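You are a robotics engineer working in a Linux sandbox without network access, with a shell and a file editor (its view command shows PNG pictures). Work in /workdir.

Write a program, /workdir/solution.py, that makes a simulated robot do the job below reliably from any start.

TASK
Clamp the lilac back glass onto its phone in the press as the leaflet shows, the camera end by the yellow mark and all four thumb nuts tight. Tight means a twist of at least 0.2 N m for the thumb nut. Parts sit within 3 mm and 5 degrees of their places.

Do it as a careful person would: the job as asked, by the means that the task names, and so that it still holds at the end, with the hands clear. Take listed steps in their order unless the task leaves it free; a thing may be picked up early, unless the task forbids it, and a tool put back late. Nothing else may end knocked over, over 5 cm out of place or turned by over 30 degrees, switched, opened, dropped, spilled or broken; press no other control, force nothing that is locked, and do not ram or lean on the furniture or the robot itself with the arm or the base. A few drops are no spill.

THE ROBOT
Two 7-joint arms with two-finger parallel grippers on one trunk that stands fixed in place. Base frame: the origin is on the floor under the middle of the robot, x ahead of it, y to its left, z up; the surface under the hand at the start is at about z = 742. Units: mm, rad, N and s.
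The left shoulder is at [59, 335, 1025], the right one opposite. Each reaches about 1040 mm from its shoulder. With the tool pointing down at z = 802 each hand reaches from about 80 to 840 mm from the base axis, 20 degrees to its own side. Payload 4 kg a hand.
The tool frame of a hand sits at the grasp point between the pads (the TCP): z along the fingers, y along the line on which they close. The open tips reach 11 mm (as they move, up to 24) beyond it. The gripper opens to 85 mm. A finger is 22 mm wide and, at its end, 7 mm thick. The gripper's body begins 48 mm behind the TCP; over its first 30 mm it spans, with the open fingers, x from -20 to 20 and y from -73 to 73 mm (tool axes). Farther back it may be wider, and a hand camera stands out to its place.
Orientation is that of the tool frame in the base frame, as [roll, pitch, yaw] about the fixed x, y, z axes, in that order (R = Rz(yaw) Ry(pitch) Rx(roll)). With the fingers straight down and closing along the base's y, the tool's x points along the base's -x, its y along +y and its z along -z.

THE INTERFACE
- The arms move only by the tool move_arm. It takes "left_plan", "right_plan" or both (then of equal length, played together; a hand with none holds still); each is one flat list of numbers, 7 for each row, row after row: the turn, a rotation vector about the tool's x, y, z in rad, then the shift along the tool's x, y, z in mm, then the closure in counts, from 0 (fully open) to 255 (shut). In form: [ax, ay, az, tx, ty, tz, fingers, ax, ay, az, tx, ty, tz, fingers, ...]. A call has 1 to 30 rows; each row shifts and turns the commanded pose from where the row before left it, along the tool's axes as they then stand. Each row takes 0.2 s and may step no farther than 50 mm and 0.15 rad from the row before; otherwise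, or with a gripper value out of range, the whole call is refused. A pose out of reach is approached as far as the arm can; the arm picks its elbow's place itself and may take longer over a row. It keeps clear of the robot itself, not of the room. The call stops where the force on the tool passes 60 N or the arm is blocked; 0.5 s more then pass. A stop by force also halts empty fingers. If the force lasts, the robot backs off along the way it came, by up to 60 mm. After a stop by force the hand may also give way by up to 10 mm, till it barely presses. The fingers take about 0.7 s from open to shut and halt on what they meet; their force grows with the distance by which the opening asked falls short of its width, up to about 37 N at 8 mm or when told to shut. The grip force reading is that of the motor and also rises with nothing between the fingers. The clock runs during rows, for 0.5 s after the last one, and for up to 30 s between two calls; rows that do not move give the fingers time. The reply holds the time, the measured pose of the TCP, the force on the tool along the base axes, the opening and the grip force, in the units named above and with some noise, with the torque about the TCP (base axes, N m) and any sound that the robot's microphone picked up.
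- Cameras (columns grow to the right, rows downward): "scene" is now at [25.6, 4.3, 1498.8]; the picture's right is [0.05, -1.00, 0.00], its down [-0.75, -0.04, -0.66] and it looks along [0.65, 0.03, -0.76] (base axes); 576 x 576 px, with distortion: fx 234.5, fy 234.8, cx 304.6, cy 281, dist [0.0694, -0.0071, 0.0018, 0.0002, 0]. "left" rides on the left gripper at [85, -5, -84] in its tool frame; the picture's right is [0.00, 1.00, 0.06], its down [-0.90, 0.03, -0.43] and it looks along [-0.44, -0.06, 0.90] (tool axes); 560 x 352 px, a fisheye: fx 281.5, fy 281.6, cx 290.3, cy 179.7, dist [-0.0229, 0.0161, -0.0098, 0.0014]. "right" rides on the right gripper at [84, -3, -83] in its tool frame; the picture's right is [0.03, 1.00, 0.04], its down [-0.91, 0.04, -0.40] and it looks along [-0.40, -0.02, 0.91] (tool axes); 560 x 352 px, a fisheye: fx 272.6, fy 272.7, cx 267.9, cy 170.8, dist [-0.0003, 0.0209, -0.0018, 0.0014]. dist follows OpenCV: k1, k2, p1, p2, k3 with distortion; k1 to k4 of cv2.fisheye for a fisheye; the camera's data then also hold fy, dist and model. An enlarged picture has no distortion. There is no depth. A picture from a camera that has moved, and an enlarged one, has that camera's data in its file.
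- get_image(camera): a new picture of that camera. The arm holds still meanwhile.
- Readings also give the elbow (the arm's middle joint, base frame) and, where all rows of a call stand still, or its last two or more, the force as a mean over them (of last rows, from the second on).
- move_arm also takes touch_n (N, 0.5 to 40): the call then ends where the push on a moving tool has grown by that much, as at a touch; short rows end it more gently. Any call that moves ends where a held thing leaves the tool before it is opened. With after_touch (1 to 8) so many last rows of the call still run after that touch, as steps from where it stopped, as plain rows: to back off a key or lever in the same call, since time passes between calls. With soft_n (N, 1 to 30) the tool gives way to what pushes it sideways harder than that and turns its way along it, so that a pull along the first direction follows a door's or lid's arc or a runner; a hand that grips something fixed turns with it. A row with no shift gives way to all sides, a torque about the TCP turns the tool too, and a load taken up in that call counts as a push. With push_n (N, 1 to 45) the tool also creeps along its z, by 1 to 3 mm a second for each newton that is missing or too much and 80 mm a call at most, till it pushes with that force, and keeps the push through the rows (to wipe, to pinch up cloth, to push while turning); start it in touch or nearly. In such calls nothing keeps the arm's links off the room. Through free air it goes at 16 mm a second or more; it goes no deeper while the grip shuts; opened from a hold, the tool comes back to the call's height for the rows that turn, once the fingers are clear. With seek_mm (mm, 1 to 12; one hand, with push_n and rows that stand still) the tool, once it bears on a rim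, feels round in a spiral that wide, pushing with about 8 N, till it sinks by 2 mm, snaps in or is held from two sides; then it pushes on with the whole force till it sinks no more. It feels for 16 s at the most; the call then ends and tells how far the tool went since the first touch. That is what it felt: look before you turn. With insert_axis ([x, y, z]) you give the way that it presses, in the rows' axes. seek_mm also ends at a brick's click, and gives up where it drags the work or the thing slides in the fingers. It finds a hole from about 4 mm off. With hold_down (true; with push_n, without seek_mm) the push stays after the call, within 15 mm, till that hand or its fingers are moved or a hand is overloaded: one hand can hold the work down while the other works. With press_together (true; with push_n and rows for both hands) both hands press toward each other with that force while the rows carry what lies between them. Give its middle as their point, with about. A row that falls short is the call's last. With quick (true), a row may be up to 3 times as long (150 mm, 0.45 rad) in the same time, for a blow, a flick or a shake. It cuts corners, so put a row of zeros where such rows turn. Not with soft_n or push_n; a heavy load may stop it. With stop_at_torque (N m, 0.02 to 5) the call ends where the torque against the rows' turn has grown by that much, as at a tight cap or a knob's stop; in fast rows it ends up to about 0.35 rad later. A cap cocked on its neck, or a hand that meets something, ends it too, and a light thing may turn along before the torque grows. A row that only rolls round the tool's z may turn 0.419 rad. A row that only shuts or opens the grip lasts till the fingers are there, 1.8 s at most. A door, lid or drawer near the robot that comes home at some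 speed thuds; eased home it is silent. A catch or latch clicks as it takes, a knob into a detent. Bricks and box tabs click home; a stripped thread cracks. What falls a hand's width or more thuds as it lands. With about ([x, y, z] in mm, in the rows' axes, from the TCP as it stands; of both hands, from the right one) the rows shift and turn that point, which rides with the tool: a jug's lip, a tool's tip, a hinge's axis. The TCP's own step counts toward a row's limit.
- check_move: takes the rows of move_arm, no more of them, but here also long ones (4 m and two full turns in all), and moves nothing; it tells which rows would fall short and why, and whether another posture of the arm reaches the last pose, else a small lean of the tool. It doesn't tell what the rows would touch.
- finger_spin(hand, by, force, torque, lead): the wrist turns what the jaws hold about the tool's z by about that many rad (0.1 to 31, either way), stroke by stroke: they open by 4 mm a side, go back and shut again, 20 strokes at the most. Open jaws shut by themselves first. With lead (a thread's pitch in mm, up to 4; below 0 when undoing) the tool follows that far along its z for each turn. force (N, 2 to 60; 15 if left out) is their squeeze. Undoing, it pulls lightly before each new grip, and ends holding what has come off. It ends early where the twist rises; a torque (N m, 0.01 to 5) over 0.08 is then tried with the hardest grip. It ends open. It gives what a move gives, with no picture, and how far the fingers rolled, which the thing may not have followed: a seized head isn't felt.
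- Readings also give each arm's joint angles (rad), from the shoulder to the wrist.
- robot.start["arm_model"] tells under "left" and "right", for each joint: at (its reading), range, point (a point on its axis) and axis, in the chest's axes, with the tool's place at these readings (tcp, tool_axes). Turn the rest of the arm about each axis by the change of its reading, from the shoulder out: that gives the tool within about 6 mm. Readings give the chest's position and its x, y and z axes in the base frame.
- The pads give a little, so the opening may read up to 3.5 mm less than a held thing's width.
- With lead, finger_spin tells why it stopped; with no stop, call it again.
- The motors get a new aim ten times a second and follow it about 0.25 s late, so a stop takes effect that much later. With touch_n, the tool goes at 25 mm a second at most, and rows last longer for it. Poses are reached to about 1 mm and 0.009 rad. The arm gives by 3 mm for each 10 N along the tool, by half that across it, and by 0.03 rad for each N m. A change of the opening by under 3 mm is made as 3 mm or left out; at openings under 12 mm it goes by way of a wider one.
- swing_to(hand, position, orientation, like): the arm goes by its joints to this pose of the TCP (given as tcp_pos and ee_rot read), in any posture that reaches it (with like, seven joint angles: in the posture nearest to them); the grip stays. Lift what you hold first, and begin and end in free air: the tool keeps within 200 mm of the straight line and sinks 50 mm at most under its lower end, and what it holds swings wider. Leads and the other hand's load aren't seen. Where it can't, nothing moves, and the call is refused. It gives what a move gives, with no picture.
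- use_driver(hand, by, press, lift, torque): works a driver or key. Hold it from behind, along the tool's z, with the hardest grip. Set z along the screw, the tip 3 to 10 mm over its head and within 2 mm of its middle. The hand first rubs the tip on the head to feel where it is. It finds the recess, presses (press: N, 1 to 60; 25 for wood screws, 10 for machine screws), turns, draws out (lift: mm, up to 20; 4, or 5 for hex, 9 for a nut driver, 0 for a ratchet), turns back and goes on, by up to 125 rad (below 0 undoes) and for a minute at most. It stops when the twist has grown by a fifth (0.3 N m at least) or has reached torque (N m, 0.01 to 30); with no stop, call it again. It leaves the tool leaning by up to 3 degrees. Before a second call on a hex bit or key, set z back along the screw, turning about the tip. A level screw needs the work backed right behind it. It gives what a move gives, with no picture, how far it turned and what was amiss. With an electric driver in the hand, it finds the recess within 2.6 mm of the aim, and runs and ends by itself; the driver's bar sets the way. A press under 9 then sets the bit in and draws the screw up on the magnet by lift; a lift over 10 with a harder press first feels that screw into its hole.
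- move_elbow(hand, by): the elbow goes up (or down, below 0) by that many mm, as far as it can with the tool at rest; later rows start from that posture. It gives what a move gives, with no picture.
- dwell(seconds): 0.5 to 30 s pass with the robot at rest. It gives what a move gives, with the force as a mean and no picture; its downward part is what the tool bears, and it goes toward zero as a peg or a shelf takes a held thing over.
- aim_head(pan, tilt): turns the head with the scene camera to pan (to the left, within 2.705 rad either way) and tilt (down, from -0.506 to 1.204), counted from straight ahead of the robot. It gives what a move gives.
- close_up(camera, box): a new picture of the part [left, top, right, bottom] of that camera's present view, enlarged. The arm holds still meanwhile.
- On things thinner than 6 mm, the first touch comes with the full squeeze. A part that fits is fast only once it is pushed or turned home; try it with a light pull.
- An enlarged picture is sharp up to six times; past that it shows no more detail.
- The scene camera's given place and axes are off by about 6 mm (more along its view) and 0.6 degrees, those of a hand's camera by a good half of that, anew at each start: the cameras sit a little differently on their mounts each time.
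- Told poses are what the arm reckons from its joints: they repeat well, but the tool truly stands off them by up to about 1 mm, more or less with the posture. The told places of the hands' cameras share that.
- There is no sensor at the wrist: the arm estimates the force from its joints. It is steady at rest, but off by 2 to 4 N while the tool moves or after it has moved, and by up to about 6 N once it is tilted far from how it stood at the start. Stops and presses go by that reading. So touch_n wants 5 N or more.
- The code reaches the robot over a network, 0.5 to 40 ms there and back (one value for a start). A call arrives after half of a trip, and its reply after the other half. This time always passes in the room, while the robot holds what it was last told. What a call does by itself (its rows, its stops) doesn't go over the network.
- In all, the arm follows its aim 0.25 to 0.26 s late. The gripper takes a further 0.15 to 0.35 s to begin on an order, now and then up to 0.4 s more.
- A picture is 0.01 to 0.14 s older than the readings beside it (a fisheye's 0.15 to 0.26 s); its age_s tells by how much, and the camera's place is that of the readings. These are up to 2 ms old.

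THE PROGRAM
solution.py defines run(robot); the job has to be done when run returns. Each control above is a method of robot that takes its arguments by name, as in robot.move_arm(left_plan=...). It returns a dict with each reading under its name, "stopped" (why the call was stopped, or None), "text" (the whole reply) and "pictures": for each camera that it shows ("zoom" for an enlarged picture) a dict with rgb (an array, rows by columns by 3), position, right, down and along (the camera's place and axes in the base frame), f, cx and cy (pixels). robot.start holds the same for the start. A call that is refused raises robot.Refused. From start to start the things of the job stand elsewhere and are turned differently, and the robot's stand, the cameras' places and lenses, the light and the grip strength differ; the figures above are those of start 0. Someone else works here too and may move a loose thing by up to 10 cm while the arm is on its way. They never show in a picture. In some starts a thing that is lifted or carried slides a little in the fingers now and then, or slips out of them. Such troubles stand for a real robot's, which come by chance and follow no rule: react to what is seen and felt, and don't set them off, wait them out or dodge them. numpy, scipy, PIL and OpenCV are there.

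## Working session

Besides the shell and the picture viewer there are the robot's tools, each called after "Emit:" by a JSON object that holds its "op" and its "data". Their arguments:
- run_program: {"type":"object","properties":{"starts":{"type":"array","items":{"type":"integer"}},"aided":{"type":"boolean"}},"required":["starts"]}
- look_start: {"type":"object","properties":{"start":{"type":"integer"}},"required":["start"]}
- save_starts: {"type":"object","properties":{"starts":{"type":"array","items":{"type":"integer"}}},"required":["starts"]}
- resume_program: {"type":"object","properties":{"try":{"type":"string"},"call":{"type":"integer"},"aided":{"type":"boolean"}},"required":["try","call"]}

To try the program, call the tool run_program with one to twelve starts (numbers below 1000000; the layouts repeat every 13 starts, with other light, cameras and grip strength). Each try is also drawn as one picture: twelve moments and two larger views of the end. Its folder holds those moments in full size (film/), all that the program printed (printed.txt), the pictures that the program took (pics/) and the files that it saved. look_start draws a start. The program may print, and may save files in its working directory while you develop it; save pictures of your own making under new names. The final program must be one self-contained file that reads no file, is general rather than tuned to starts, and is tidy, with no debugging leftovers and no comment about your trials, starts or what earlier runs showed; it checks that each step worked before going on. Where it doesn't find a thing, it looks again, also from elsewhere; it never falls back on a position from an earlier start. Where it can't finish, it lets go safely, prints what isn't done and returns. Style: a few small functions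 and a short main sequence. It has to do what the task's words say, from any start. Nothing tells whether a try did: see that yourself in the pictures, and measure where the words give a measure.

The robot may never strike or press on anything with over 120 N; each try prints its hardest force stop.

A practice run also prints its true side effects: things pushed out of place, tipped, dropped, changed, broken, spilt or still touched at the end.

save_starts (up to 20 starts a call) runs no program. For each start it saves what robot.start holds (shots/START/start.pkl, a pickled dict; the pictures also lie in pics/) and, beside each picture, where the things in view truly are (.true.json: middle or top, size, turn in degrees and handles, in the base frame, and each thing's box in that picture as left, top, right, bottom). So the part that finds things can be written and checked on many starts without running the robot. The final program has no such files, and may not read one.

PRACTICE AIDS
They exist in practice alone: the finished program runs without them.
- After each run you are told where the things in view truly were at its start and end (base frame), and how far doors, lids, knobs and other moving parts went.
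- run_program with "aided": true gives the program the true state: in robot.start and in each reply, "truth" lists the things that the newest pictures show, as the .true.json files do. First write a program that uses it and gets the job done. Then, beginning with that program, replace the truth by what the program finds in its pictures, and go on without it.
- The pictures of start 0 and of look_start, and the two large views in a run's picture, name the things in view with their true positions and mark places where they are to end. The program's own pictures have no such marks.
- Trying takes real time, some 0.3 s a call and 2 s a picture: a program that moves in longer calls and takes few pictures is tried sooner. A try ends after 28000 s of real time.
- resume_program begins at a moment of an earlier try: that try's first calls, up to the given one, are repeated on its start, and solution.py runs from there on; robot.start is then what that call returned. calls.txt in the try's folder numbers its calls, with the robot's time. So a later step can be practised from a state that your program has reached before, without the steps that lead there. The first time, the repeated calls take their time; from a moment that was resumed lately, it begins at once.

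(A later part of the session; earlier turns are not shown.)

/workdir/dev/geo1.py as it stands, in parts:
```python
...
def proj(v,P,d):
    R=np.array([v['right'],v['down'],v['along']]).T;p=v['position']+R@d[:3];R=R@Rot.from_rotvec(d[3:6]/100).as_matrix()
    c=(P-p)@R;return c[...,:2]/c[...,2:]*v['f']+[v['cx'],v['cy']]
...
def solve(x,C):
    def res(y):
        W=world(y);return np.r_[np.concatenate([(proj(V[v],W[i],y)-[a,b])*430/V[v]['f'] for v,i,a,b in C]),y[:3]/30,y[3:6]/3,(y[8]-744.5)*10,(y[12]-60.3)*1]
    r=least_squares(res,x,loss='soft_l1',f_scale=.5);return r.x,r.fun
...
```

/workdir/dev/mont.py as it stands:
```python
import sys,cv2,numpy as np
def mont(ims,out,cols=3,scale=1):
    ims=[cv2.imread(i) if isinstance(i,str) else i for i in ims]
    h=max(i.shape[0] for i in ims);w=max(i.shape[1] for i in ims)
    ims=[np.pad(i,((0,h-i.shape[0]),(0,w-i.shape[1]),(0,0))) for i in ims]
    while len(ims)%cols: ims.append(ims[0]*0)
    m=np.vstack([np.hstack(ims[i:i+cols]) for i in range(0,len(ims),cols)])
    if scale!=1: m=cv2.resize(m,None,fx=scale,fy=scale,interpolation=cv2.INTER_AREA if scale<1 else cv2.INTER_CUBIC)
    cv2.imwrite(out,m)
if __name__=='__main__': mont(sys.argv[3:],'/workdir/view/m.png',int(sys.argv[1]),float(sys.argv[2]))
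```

View /workdir/view/m.png

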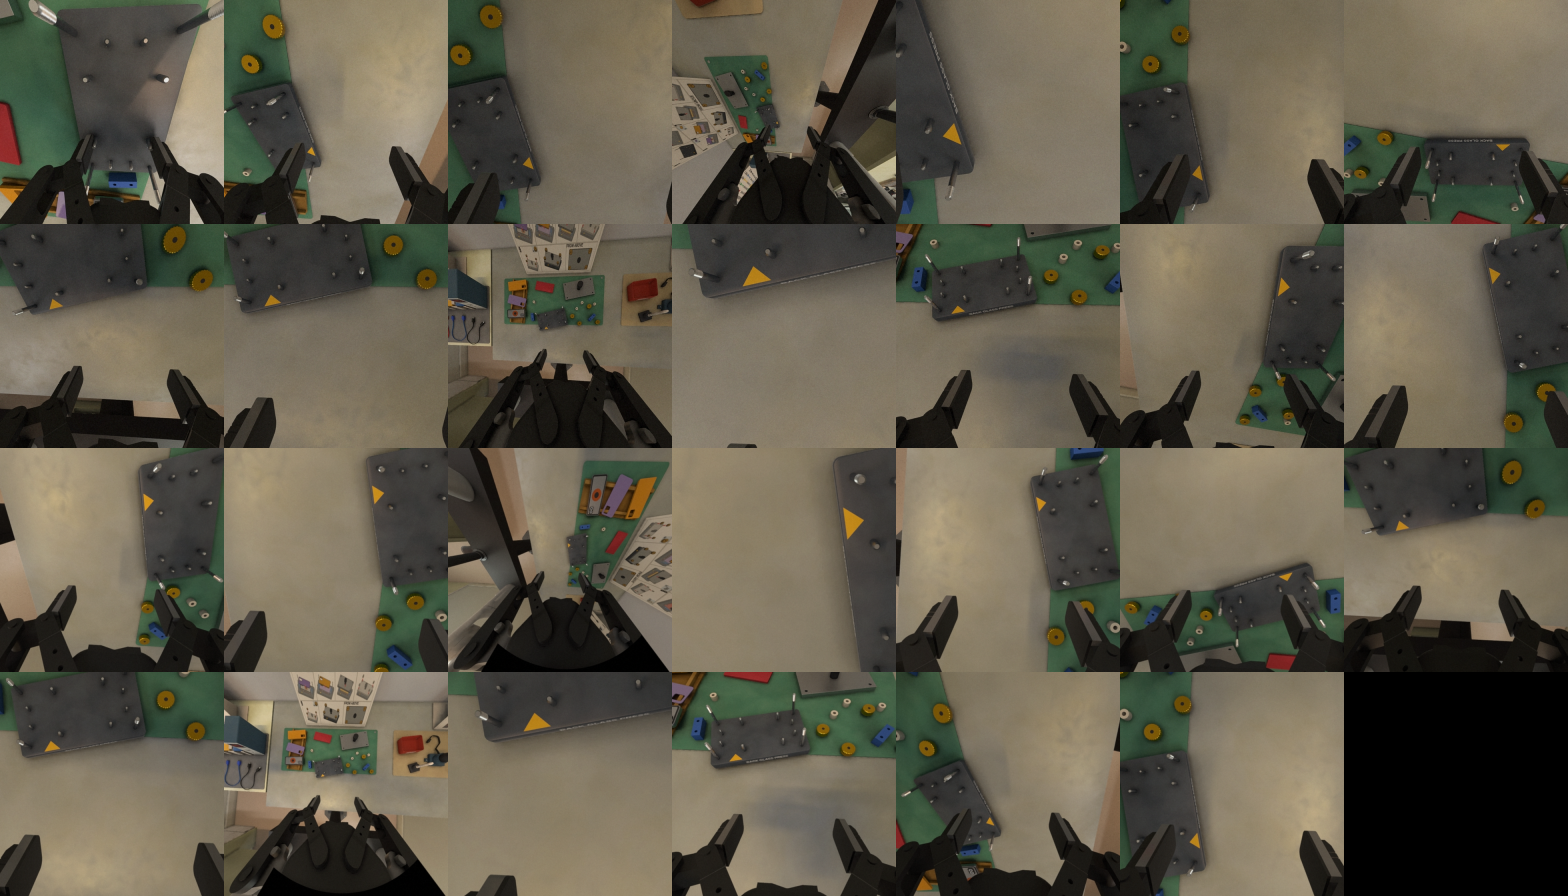

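```bash
cd /workdir/dev; cat > p1_head.py <<'E'
"""Clamps the back glass onto its phone in the press, in the order of the leaflet.

Poses are 4 x 4 matrices in the base frame, in mm. A part's frame lies in the middle of its
underside, with x along its length, toward the camera end or the yellow mark.
"""
from dataclasses import dataclass, field

import cv2
import numpy as np
from scipy.optimize import least_squares
from scipy.spatial.transform import Rotation

inv, norm = np.linalg.inv, np.linalg.norm


class Retry(Exception):
    """This attempt at a step has failed, and another may work."""


class GiveUp(Exception):
    """The job can't be finished."""


# ---------------------------------------------------------------- geometry

def shift(x=0.0, y=0.0, z=0.0):
    pose = np.eye(4)
    pose[:3, 3] = x, y, z
    return pose


def turn(x=0.0, y=0.0, z=0.0):
    """The turn by a rotation vector, in degrees."""
    pose = np.eye(4)
    pose[:3, :3] = cv2.Rodrigues(np.radians([x, y, z]))[0]
    return pose


def nudge(six):
    return shift(*six[:3]) @ turn(*six[3:6])


def rotvec(pose):
    return Rotation.from_matrix(pose[:3, :3]).as_rotvec(degrees=True)


def apply(pose, points):
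    return np.asarray(points, float) @ pose[:3, :3].T + pose[:3, 3]


def bearing(vector):
    return np.degrees(np.arctan2(vector[1], vector[0]))


def lean(pose):
    return np.degrees(np.arccos(min(1.0, abs(pose[2, 2]))))


def wrap(angle, period=360):
    return (angle + period / 2) % period - period / 2


def upright(place, yaw):
    return shift(*place[:3]) @ turn(z=yaw)


def tool_pose(place, yaw, tilt=0.0):
    """Fingers down and the camera toward yaw; with a tilt the fingertips point that way too."""
    return upright(place, yaw) @ turn(y=-tilt) @ turn(x=180)


E
cat > p2_parts.py <<'E'
# ---------------------------------------------------------------- the parts

def rim(length, width, corner, z, at=(0, 0), wall=0.0, bright=0, hole=False, pitch=3.0):
    """Edge points of a rounded rectangle. A row holds the place, the direction off the face, the
    height of the wall beneath, and +1 or -1 if the face is surely brighter or darker."""
    corners = np.array([[1, 1], [-1, 1], [-1, -1], [1, -1], [1, 1]]) * (np.array([length, width]) / 2 - corner)
    rows = []
    for side in range(4):
        steps = max(4, int(corner * 1.6 / pitch)) if corner else 0
        for angle in (side + (np.arange(steps) + 0.5) / max(steps, 1)) * np.pi / 2:
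            out = np.array([np.cos(angle), np.sin(angle)])
            rows.append([*(corners[side] + corner * out), *out])
        out = np.array([[0, 1], [-1, 0], [0, -1], [1, 0]][side])
        run = corners[side + 1] - corners[side]
        steps = int(norm(run) / pitch)
        rows += [[*(corners[side] + corner * out + run * (k + 0.5) / steps), *out] for k in range(steps)]
    sign = -1 if hole else 1
    return np.array([[x + at[0], y + at[1], z, sign * u, sign * v, 0, wall, bright] for x, y, u, v in rows])


def disc(diameter, z, at=(0, 0), **how):
    return rim(diameter, diameter, diameter / 2, z, at, pitch=1.5, **how)


def mark(corners, z):
    """Edge points of a bright polygon whose corners run anticlockwise."""
    rows = []
    for a, b in zip(np.array(corners), np.roll(corners, -1, axis=0)):
        u, v = (b - a) / norm(b - a)
        rows += [[*(a + (b - a) * s), z, v, -u, 0, 0, 1] for s in np.linspace(0.12, 0.88, 16)]
    return np.array(rows)


@dataclass(eq=False)
class Kind:
    name: str
    size: tuple         # length, width and height of the body
    period: int         # the turn after which it looks the same; 0 if it is round
    patch: tuple        # x, y and radius of a ring on its face that shows its colour
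    colour: tuple       # range of hue in degrees, of saturation, and of brightness against the scene
    edges: np.ndarray


STUDS = [(80, 42), (-80, -42), (80, -42), (-80, 42)]
SIDE_PINS = [(x, y) for x in (30, -45) for y in (33, -33)]
END_PINS = [(x, y) for x in (72, -72) for y in (14, -14)]
BED, STUD_TOP, END_PIN_TOP, KNOB_TOP, KNOB_WIDTH, RACK_HEIGHT = 16, 60.3, 28, 44, 30, 14

PRESS = Kind("press base", (190, 110, BED), 360, (48, 47.5, 2.5), (20, 70, 0.35, 1, 0.7, 9), np.vstack(
    [rim(190, 110, 6, BED - 0.5, wall=BED - 0.5, pitch=5), mark([(48, 38), (60.2, 52.3), (35.8, 52.3)], BED)]
    + [disc(4, STUD_TOP, at) for at in STUDS] + [disc(3.5, 32, at, bright=1) for at in SIDE_PINS]
    + [disc(2.5, END_PIN_TOP, at, bright=1) for at in END_PINS]))
STOP = Kind("end stop", (48, 18, 16), 180, (0, 0, 6), (190, 255, 0.25, 1, 0.3, 9), np.vstack(
    [rim(48, 18, 0, 16, wall=16, pitch=1.5)]
    + [disc(5.9, 16, (x, 0), hole=True, bright=1) for x in (14, -14)]))
PAD = Kind("plain pad", (124, 58, 5), 180, (0, 0, 22), (-30, 22, 0.4, 1, 0.4, 9), rim(124, 58, 3, 5, wall=5))
PHONE = Kind("phone", (124, 58, 8), 360, (-6, 0, 14), (-10, 45, 0.25, 1, 0.4, 9), np.vstack(
    [rim(124, 58, 7, 7, wall=6), rim(113, 47, 3, 8.2), disc(38, 8.2, (-6, 0)),
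     disc(18, 8.2, (-6, 0), bright=-1), rim(25, 17, 4, 10, (43, -12))]))
GLASS = Kind("back glass", (124, 58, 1), 360, (0, 0, 22), (235, 335, 0.1, 0.7, 0.4, 9), np.vstack(
    [rim(124, 58, 7, 1, wall=1), rim(28, 20, 4, 1, (43, -12), wall=1, hole=True, pitch=2)]))
WINDOW_PAD = Kind("windowed pad", (124, 58, 5), 360, (0, 0, 22), (22, 60, 0.45, 1, 0.6, 9), np.vstack(
    [rim(124, 58, 3, 5, wall=5), rim(28, 20, 4, 5, (43, -12), wall=5, hole=True, pitch=2)]))
PLATE = Kind("pressure plate", (186, 106, 8), 180, (0, 0, 45), (-180, 180, 0, 0.4, 0.4, 9), np.vstack(
    [rim(186, 106, 0, 8, wall=8, pitch=4)] + [disc(7.3, 8, at, hole=True) for at in STUDS]))
SPACER = Kind("spacer", (16, 16, 10), 0, (0, 0, 5.7), (-180, 180, 0, 0.42, 1.0, 9), np.vstack(
    [disc(16, 10, wall=10), disc(6.9, 10, hole=True)]))
NUT = Kind("thumb nut", (26, 26, 14), 0, (0, 0, 8), (25, 65, 0.3, 1, 0.5, 9), np.vstack(
    [disc(25.6, 14, wall=14), disc(5.4, 14, bright=-1)]))


E
cat > p3_vision.py <<'E'
# ---------------------------------------------------------------- seeing

def sample(image, pixels):
    pixels = pixels.astype(np.float32)
    return cv2.remap(image, pixels[..., 0], pixels[..., 1], cv2.INTER_LINEAR, borderMode=cv2.BORDER_REPLICATE)


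def body(kind, pose, grow=0.0):
    """A part as a box: the pose of its middle and its half sizes."""
    return pose @ shift(z=kind.size[2] / 2), np.array(kind.size) / 2 + grow


class View:
    """A picture without distortion, the correction of its camera, and the boxes that block its sight."""

    def __init__(self, picture, correction, boxes=()):
        self.rgb = np.asarray(picture["rgb"], np.float32)
        self.told = shift(*picture["position"])
        self.told[:3, :3] = np.transpose([picture[axis] for axis in ("right", "down", "along")])
        self.told_f, self.centre = picture["f"], np.array([picture["cx"], picture["cy"]])
        self.boxes = list(boxes)
        self.correct(correction)

    def correct(self, correction):
        self.pose, self.f = self.told @ nudge(correction), self.told_f * (1 + correction[6] / 100)
        self.eye = self.pose[:3, 3]

    def project(self, points):
        local = (points - self.eye) @ self.pose[:3, :3]
        return local[..., :2] / np.maximum(local[..., 2:], 1) * self.f + self.centre

    def ground(self, pixels, z):
        """Where the rays through these pixels meet the height z."""
        rays = np.c_[(pixels - self.centre) / self.f, np.ones(len(pixels))] @ self.pose[:3, :3].T
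        return self.eye + rays * (z - self.eye[2]) / rays[:, 2:]

    def sees(self, points):
        pixels = self.project(points)
        seen = ((pixels > 4) & (pixels < np.array(self.rgb.shape[1::-1]) - 5)).all(axis=-1)
        for pose, half in self.boxes:
            eye = apply(inv(pose), self.eye)
            ray = apply(inv(pose), points) - eye + 1e-9
            near, far = (-half - eye) / ray, (half - eye) / ray
            enter, leave = np.minimum(near, far).max(axis=-1), np.maximum(near, far).min(axis=-1)
            seen &= (enter > leave) | (enter > 1) | (leave < 0)
        return seen


def visible_edges(kind, pose, view):
    """The edges in sight. Where a wall shows, its foot is the outline, and its top counts if well apart."""
    edges = kind.edges
    tops, feet = apply(pose, edges[:, :3]), edges.copy()
    feet[:, 2] -= edges[:, 6]
    shows = (edges[:, 6] > 0) & (np.sum((edges[:, 3:6] @ pose[:3, :3].T) * (view.eye - tops), axis=1) > 0)
    pixels, normals, _ = edge_pixels(edges, pose, view)
    apart = np.abs(np.sum((view.project(apply(pose, feet[:, :3])) - pixels) * normals, axis=1)) > 5
    feet[:, 7] = 0
    edges = np.vstack([edges[~shows | apart], feet[shows]])
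    weights = np.r_[np.where(shows, 0.6, 1.0)[~shows | apart], np.full(shows.sum(), 0.3)]
    seen = view.sees(apply(pose, edges[:, :3]))
    return edges[seen], weights[seen]


def edge_pixels(edges, pose, view):
    """The pixels of edge points, the normals there, and the pixels per mm."""
    points = apply(pose, edges[:, :3])
    pixels = view.project(points)
    along = view.project(apply(pose, edges[:, :3] + np.cross([0, 0, 0.1], edges[:, 3:6]))) - pixels
    normals = along[:, ::-1] * [-1, 1] / (norm(along, axis=1, keepdims=True) + 1e-9)
    return pixels, normals, view.f / np.maximum((points - view.eye) @ view.pose[:3, 2], 1)


def match_edges(kind, pose, view, reach):
    """Looks up to reach mm across each edge for a step in colour. Gives the edges, the pixels of the
    steps, their normals in mm per pixel, and weights that are 0 where there is no step."""
    edges, weights = visible_edges(kind, pose, view)
    if not len(edges):
        return edges, np.zeros((0, 2)), np.zeros((0, 2)), weights
    pixels, normals, scale = edge_pixels(edges, pose, view)
    span = np.maximum(reach * scale, 1.5)[:, None]
    offsets = np.arange(-np.ceil(span.max()) - 2, np.ceil(span.max()) + 2.1, 0.5)
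    line = pixels[:, None] + offsets[:, None] * normals[:, None]
    aside = normals[:, None, ::-1] * [-1, 1]
    profile = sum(sample(view.rgb, line + k * aside) for k in (-0.8, 0, 0.8)) / 3
    slope = (profile[:, :-4] + profile[:, 1:-3] - profile[:, 3:-1] - profile[:, 4:]) / 3
    grey = slope.mean(axis=2)
    step = np.hypot(grey, 1.5 * norm(slope - grey[..., None], axis=2)) * (grey * edges[:, 7:] >= 0)
    before, here, after, offsets = step[:, :-2], step[:, 1:-1], step[:, 2:], offsets[3:-3]
    peaks = (here >= before) & (here > after) & (np.abs(offsets) <= span) & (here > 3)
    score = peaks * np.sqrt(here) * np.exp(-(offsets / span) ** 2)
    best = np.arange(len(edges)), score.argmax(axis=1)
    fine = (before - after)[best] / np.minimum((before - 2 * here + after)[best], -1e-6) / 4
    found = pixels + (offsets[best[1]] + np.clip(fine, -0.25, 0.25))[:, None] * normals
    return edges, found, normals / scale[:, None], weights * peaks[best] * np.minimum(here[best] / 12, 1)


def misses(match, pose, view):
    """How far each edge lies from the step that was found for it, in mm."""
    edges, found, normals, _ = match
    return np.sum((view.project(apply(pose, edges[:, :3])) - found) * normals, axis=1)


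def fit(kind, views, model, spread, reaches):
    """Fits unknowns, each expected within its spread of 0, to the pictures.
    model(unknowns, view) gives the pose of the part for that view."""
    spread = np.array(spread, float)
    unknowns = np.zeros(len(spread))
    for reach in reaches:
        matches = [match_edges(kind, model(unknowns * spread, view), view, reach) for view in views]
        weights = np.concatenate([match[3] for match in matches])

        def errors(x):
            return np.concatenate([misses(m, model(x * spread, v), v) for m, v in zip(matches, views)])

        error, start = errors(unknowns), unknowns
        slopes = np.transpose([(errors(start + 1e-3 * e) - error) / 1e-3 for e in np.eye(len(spread))])
        for _ in range(8):
            left = error + slopes @ (unknowns - start)
            weighted = slopes.T * weights / (1 + (left / (0.3 * reach)) ** 2) ** 2 / 0.3 ** 2
            unknowns = unknowns - np.linalg.solve(weighted @ slopes + np.eye(len(spread)), weighted @ left + unknowns)
    return unknowns * spread


def agreement(kind, pose, views):
    """The share of the edges in sight that the pictures show where this pose has them."""
    hits = total = 0.0
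    for view in views:
        match, weights = match_edges(kind, pose, view, 1.0), visible_edges(kind, pose, view)[1]
        allowed = np.maximum(0.45, norm(match[2], axis=1))
        hits += weights[(match[3] > 0) & (np.abs(misses(match, pose, view)) < allowed)].sum()
        total += weights.sum()
    return hits / max(total, 0.15 * len(kind.edges))


def refine(kind, pose, views, spread, reaches=(2.5, 1.5, 1.0, 0.7)):
    """The pose near this one that fits the pictures best, and how well it does."""
    pose = pose @ nudge(fit(kind, views, lambda six, _: pose @ nudge(six), spread, reaches))
    return pose, agreement(kind, pose, views)


def colour_fits(kind, pose, view):
    x, y, radius = kind.patch
    ring = apply(pose, disc(2 * radius, kind.size[2], (x, y))[:, :3])
    ring = ring[view.sees(ring)]
    if not len(ring):
        return False
    hue, saturation, value = cv2.cvtColor(sample(view.rgb, view.project(ring)[None]), cv2.COLOR_RGB2HSV)[0].T
    low, high = np.reshape(kind.colour, (3, 2)).T
    seen = np.c_[(hue - low[0]) % 360 + low[0], saturation, value / np.median(view.rgb[::8, ::8].max(axis=2))]
    return np.mean(((seen >= low) & (seen <= high)).all(axis=1)) > 0.6


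def search(kind, view, place, radius):
    """Upright poses at the height of place and within radius of it where the picture has the part's
    outline and colour, the likeliest first."""
    top = kind.size[2]
    edges = kind.edges[np.abs(kind.edges[:, 2] - top) < 3]
    cell, arm = np.clip(kind.size[0] / 50, 0.7, 2.5), np.hypot(*kind.size[:2]) / 2
    half, extent = int(arm / cell) + 2, int((radius + arm) / cell)
    rows, columns = np.mgrid[-extent:extent + 1, -extent:extent + 1] * cell
    grid = np.stack([columns, rows, np.full(rows.shape, top)], axis=-1) + place[:3]
    blur = max(0.6, 0.5 * cell * view.f / norm(view.eye - place[:3]))
    flat = sample(cv2.GaussianBlur(view.rgb, (0, 0), blur), view.project(grid))
    flat = 2 * flat - flat.mean(axis=2, keepdims=True)
    slope = cv2.Sobel(flat, cv2.CV_32F, 1, 0) + 1j * cv2.Sobel(flat, cv2.CV_32F, 0, 1)
    lines = (slope ** 2).sum(axis=2) / ((np.abs(slope) ** 2).sum(axis=2) + 70 ** 2) * view.sees(grid)
    best, best_yaw = np.zeros(rows.shape, np.float32), np.zeros(rows.shape)
    for yaw in np.arange(0, kind.period or 1, np.degrees(1.5 * cell / arm)):
        spin = np.exp(1j * np.radians(yaw))
        at = (edges[:, 0] + 1j * edges[:, 1]) * spin / cell
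        stencil = np.zeros((2 * half + 1, 2 * half + 1), np.complex64)
        np.add.at(stencil, (np.rint(at.imag).astype(int) + half, np.rint(at.real).astype(int) + half),
                  ((edges[:, 3] + 1j * edges[:, 4]) * spin) ** 2 / len(edges))
        score = sum(cv2.filter2D(part(lines).astype(np.float32), -1, part(stencil).copy(),
                                 borderType=cv2.BORDER_CONSTANT) for part in (np.real, np.imag))
        best_yaw[score > best] = yaw
        best = np.maximum(best, score)
    peaks = (best == cv2.dilate(best, np.ones((9, 9)))) & (best > 0.3) & (np.hypot(rows, columns) <= radius)
    poses = [upright(grid[at] - [0, 0, top], best_yaw[at])
             for at in sorted(zip(*np.nonzero(peaks)), key=lambda at: -best[at])[:40]]
    return [pose for pose in poses if colour_fits(kind, pose, view)]


E
cat > vis.py <<'E'
import pickle,sys,time,glob
for f in('p1_head','p2_parts','p3_vision'): exec(open(f'/workdir/dev/{f}.py').read())
from mont import mont
np.set_printoptions(suppress=True,linewidth=170,precision=2)
def draw(view,items,crop=True,size=560):
    im=view.rgb[...,::-1].clip(0,255).astype(np.uint8).copy();lo=np.zeros(2);sc=size/im.shape[0]
    if crop and items:
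        U=np.vstack([view.project(apply(p,k.edges[:,:3])) for k,p in items]).clip(0,559);w=max(np.ptp(U,axis=0).max()*1.35,40);lo=(U.min(0)+U.max(0))/2-w/2;sc=size/w
    im=cv2.warpAffine(im,np.array([[sc,0,-lo[0]*sc],[0,sc,-lo[1]*sc]]),(size,size),flags=cv2.INTER_CUBIC)
    for k,p in items:
        m=match_edges(k,p,view,1.);e=misses(m,p,view)
        for u,w,d in zip(view.project(apply(p,m[0][:,:3])),m[3],e):
            cv2.circle(im,tuple(np.rint((u-lo)*sc*16).astype(int).tolist()),14,(0,255,0) if w>0 and abs(d)<.45 else (0,0,255),-1,cv2.LINE_AA,4)
    return im
def six(p): return np.r_[p[:3,3],Rotation.from_matrix(p[:3,:3]).as_euler('xyz',degrees=True)]
def fingers(v):
    T=shift(*v['tcp']);T[:3,:3]=v['R'];w=v['w']
    return [(T@shift(0,s*(w/2+10),-15),np.array([13,11,28+(85-w)/6])) for s in(1,-1)]+[(T@shift(0,0,-60),np.array([20,73,35]))]
E
cat > cal1.py <<'E'
from vis import *
A=pickle.load(open('../runs/006_start0/log.pkl','rb'))
for hand in('left','right'):
    V=[View(v,np.zeros(7),fingers(v)) for v in A if v['hand']==hand and v['tag']=='cal']
    P=[];W=[]
    for v in V:
        t=time.time();c=search(PRESS,v,np.array([620,50,744.]),60)
        if c:
            p,q=refine(PRESS,c[0],[v],[10,10,10,.7,.7,3],(6,4,2.5,1.5,1,.7));print(len(c),int(v.f),six(p),round(q,2),round(time.time()-t,2))
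            if q>.55:P.append(p);W.append(v)
        else: print('none',v.f)
    for fs in(1e-6,2):
        pts=PRESS.edges[::7,:3]
        for v in W:v.correct(np.zeros(7))
        seen=[v.sees(apply(p,pts)) for v,p in zip(W,P)];U=[v.project(apply(p,pts)) for v,p in zip(W,P)]
        P0=upright([628,56,744.5],103)
        sp=np.array([10,10,10,1,1,1,fs,10,10,1e-6,1e-6,1e-6,5])
        def res(x):
            for v in W:v.correct((x*sp)[:7])
            return np.concatenate([((v.project(apply(P0@nudge((x*sp)[7:]),pts))-u)[s]*250/v.f).ravel() for v,u,s in zip(W,U,seen)]+[x])
        x0=least_squares(res,np.zeros(13)).x*sp
        def model(x,v):
            v.correct((x+x0)[:7]);return P0@nudge((x+x0)[7:])
        x=fit(PRESS,W,model,sp,(1.5,1,.7));print(hand,x0,'\n',x+x0)
        for v in W:
            p=model(x,v);p2,q=refine(PRESS,p,[v],[3,3,3,.01,.01,1],(1.5,1,.7,.7));print('  ',six(inv(p)@p2),round(q,2),int(v.f),v.eye)
    mont([draw(v,[(PRESS,model(x,v))]) for v in W[:6]],'../view/m.png')
E
python3 cal1.py
```

```text
1 304 [629.38  60.16 745.37  -0.24   0.15 103.33] 0.93 0.53
1 608 [629.23  59.67 745.11  -0.18   0.15 103.29] 0.91 0.52
1 130 [631.4   60.7  743.24  -0.31   0.52 102.97] 0.85 0.52
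1 1063 [629.04  59.5  745.14   0.18   0.16 103.32] 0.91 0.53
1 428 [629.78  59.85 743.52   0.    -0.24 103.42] 0.96 0.52
1 356 [632.15  54.71 739.56   0.1    0.38  98.11] 0.55 0.52
1 305 [626.15  57.03 745.57  -0.09  -0.03 103.21] 0.92 0.52
1 608 [626.43  57.89 743.84   0.13  -0.04 103.31] 0.96 0.52
1 130 [627.45  58.15 743.76  -0.38  -0.57 103.89] 0.95 0.51
1 1050 [626.43  57.32 745.09  -0.23   0.34 103.3 ] 0.96 0.51
1 354 [626.83  57.71 743.41  -0.2    0.14 103.39] 0.9 0.51
1 301 [628.88  55.03 744.03   0.    -0.21 103.22] 0.89 0.52
1 496 [628.32  54.48 743.41   0.23  -0.12 103.22] 0.94 0.52
left [-0.28 -2.68 -1.16 -0.14  0.16  0.38  0.    0.4  -1.13 -0.   -0.   -0.   -0.1 ] 
 [ 0.71 -2.42 -0.66 -0.02 -0.04  0.07  0.    1.05 -1.15  0.   -0.   -0.    0.31]
   [ 0.34  0.16  0.57 -0.    0.    0.03] 0.93 304 [508.53 -89.27 948.89]
   [ 0.03  0.01 -0.09 -0.    0.   -0.04] 0.91 608 [ 501.13 -146.17 1066.49]
   [-0.86  1.1   2.39 -0.    0.    0.19] 0.82 130 [ 501.13 -146.17 1066.49]
   [ 0.12 -0.04 -0.25  0.    0.   -0.03] 0.9 1063 [ 501.13 -146.17 1066.49]
   [-0.16 -0.44 -0.21  0.   -0.   -0.05] 0.96 428 [ 506.52   -5.95 1019.8 ]
   [ 0.26 -0.06  0.12  0.   -0.    0.07] 0.86 356 [420.85  -5.38 966.7 ]
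   [-0.87  0.47  0.59 -0.   -0.   -0.18] 0.91 305 [610.17 -12.28 949.61]
   [ 0.07 -0.04 -0.06  0.   -0.   -0.08] 0.96 608 [ 528.15  -17.68 1099.48]
   [-0.4  -0.67  0.18 -0.   -0.    0.18] 0.94 130 [ 528.15  -17.68 1099.48]
   [-0.25  0.11  0.4   0.    0.   -0.03] 0.97 1050 [ 528.15  -17.68 1099.48]
   [-0.13  0.23  0.5  -0.    0.    0.07] 0.89 354 [450.4  -12.87 978.8 ]
   [-0.05 -0.07 -1.06  0.   -0.   -0.25] 0.9 301 [502.68  84.66 947.19]
   [-0.53  0.07 -0.62  0.   -0.   -0.19] 0.94 496 [ 536.48    6.95 1049.79]
left [-0.24 -2.65 -1.36 -0.13  0.16  0.39  0.11  0.38 -1.12  0.   -0.    0.   -0.11] 
 [ 0.68 -2.4  -1.08 -0.01 -0.04 -0.08  0.17  1.35 -1.06  0.   -0.    0.    0.47]
   [ 0.28  0.16  0.73 -0.    0.    0.07] 0.93 305 [508.54 -89.43 949.28]
   [ 0.11 -0.07 -0.25 -0.    0.   -0.03] 0.91 609 [ 501.14 -146.33 1066.88]
   [-0.79  0.99  2.27 -0.    0.    0.26] 0.84 130 [ 501.14 -146.33 1066.88]
   [ 0.24 -0.13 -0.48  0.    0.   -0.03] 0.89 1065 [ 501.14 -146.33 1066.88]
   [-0.16 -0.46 -0.26  0.   -0.   -0.04] 0.96 429 [ 506.53   -5.93 1020.21]
   [ 0.26 -0.08  0.06  0.   -0.    0.12] 0.84 357 [420.7   -5.42 967.09]
   [-0.91  0.41  0.88 -0.   -0.   -0.2 ] 0.92 305 [610.33 -12.27 950.  ]
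   [ 0.1  -0.07 -0.19  0.   -0.   -0.08] 0.96 609 [ 528.13  -17.67 1099.9 ]
   [-0.39 -0.68  0.13 -0.   -0.    0.18] 0.93 130 [ 528.13  -17.67 1099.9 ]
   [-0.22  0.08  0.24  0.    0.   -0.03] 0.97 1052 [ 528.13  -17.67 1099.9 ]
   [-0.12  0.16  0.37 -0.    0.    0.08] 0.9 355 [450.23 -12.87 979.18]
   [ 0.   -0.06 -1.12  0.   -0.   -0.3 ] 0.9 302 [502.62  84.81 947.58]
   [-0.51  0.08 -0.65  0.   -0.   -0.2 ] 0.94 497 [ 536.47    6.93 1050.21]
1 299 [626.35  54.07 733.55  -0.07   0.09 102.97] 0.92 0.53
1 590 [627.06  53.86 732.66  -0.2    0.17 103.01] 0.97 0.53
1 130 [625.99  54.76 732.23  -0.58  -0.04 102.83] 0.84 0.52
1 1024 [627.01  54.12 733.91  -0.27   0.07 103.14] 0.93 0.54
1 416 [625.97  59.47 733.57   0.02  -0.03 103.07] 0.93 0.53
1 346 [622.8   47.16 741.17   0.17   0.56  98.96] 0.39 0.52
1 299 [626.13  59.04 733.25   0.04   0.02 103.15] 0.92 0.53
1 589 [631.26  58.9  732.65   0.17  -0.06 103.06] 0.94 0.53
1 130 [632.29  59.2  732.31  -0.84  -0.64 103.82] 0.87 0.53
1 1019 [631.06  58.49 734.4   -0.09   0.43 102.98] 0.94 0.53
1 346 [634.37  58.93 735.03   0.01  -0.04 103.16] 0.88 0.53
1 299 [628.34  51.64 739.59  -0.07   0.81 100.63] 0.55 0.53
1 482 [631.5   53.91 734.76   0.06  -0.33 103.09] 0.98 0.54
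right [  2.18   1.99 -11.33  -0.09  -0.03   0.03  -0.     0.42  -0.78   0.    -0.    -0.     0.09] 
 [  2.65   2.1  -11.5    0.    -0.14   0.02  -0.     0.51  -1.06  -0.    -0.    -0.    -0.05]
   [-0.01  0.11  0.1   0.    0.   -0.04] 0.93 299 [527.27  83.48 962.97]
   [-0.12 -0.12 -0.48 -0.    0.   -0.  ] 0.96 590 [ 529.85  137.55 1082.76]
   [ 0.05 -0.32 -1.71  0.   -0.   -0.33] 0.85 130 [ 529.85  137.54 1082.76]
   [ 0.05 -0.14  0.4  -0.    0.    0.13] 0.95 1023 [ 529.85  137.54 1082.76]
   [ 0.6   0.45  0.15  0.   -0.    0.1 ] 0.92 416 [ 528.91   -7.13 1031.58]
   [-0.19 -0.05  0.24  0.   -0.    0.12] 0.93 299 [604.63  -6.91 964.08]
   [-0.04 -0.11 -0.32  0.   -0.    0.04] 0.96 589 [ 509.93  -10.24 1111.37]
   [-0.04  0.25  0.74 -0.    0.   -0.07] 0.89 130 [ 509.93  -10.24 1111.47]
   [-0.14  0.15  0.81  0.    0.    0.08] 0.94 1019 [ 509.93  -10.24 1111.57]
   [-0.04  0.76  0.7   0.   -0.    0.11] 0.87 346 [434.28  -8.82 984.41]
   [-0.73 -0.22  1.82 -0.   -0.    0.05] 0.98 482 [ 510.56    7.54 1061.27]
right [  2.19   1.8  -10.88  -0.13  -0.03  -0.04  -0.27   0.56  -0.8   -0.     0.     0.     0.15] 
 [  2.65   2.12 -11.58   0.01  -0.15   0.03   0.04   0.49  -1.06  -0.     0.    -0.    -0.07]
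   [-0.01  0.1   0.12  0.    0.   -0.04] 0.93 299 [527.28  83.49 963.06]
   [-0.14 -0.12 -0.54 -0.    0.   -0.  ] 0.96 590 [ 529.86  137.56 1082.84]
   [ 0.04 -0.33 -1.78  0.   -0.   -0.32] 0.85 130 [ 529.86  137.56 1082.84]
   [ 0.04 -0.14  0.35 -0.    0.    0.13] 0.95 1024 [ 529.86  137.56 1082.84]
   [ 0.6   0.45  0.11  0.   -0.    0.1 ] 0.92 416 [ 528.92   -7.15 1031.66]
   [-0.2  -0.06  0.26 -0.   -0.    0.12] 0.93 299 [604.64  -6.92 964.16]
   [-0.03 -0.12 -0.38  0.   -0.    0.05] 0.96 590 [ 509.91  -10.25 1111.45]
   [-0.03  0.27  0.65 -0.    0.   -0.09] 0.88 130 [ 509.91  -10.25 1111.55]
   [-0.14  0.13  0.75  0.    0.    0.08] 0.94 1019 [ 509.91  -10.25 1111.65]
   [-0.04  0.74  0.68  0.   -0.    0.11] 0.87 346 [434.23  -8.83 984.48]
   [-0.73 -0.22  1.77 -0.   -0.    0.06] 0.98 482 [ 510.55    7.56 1061.36]
```

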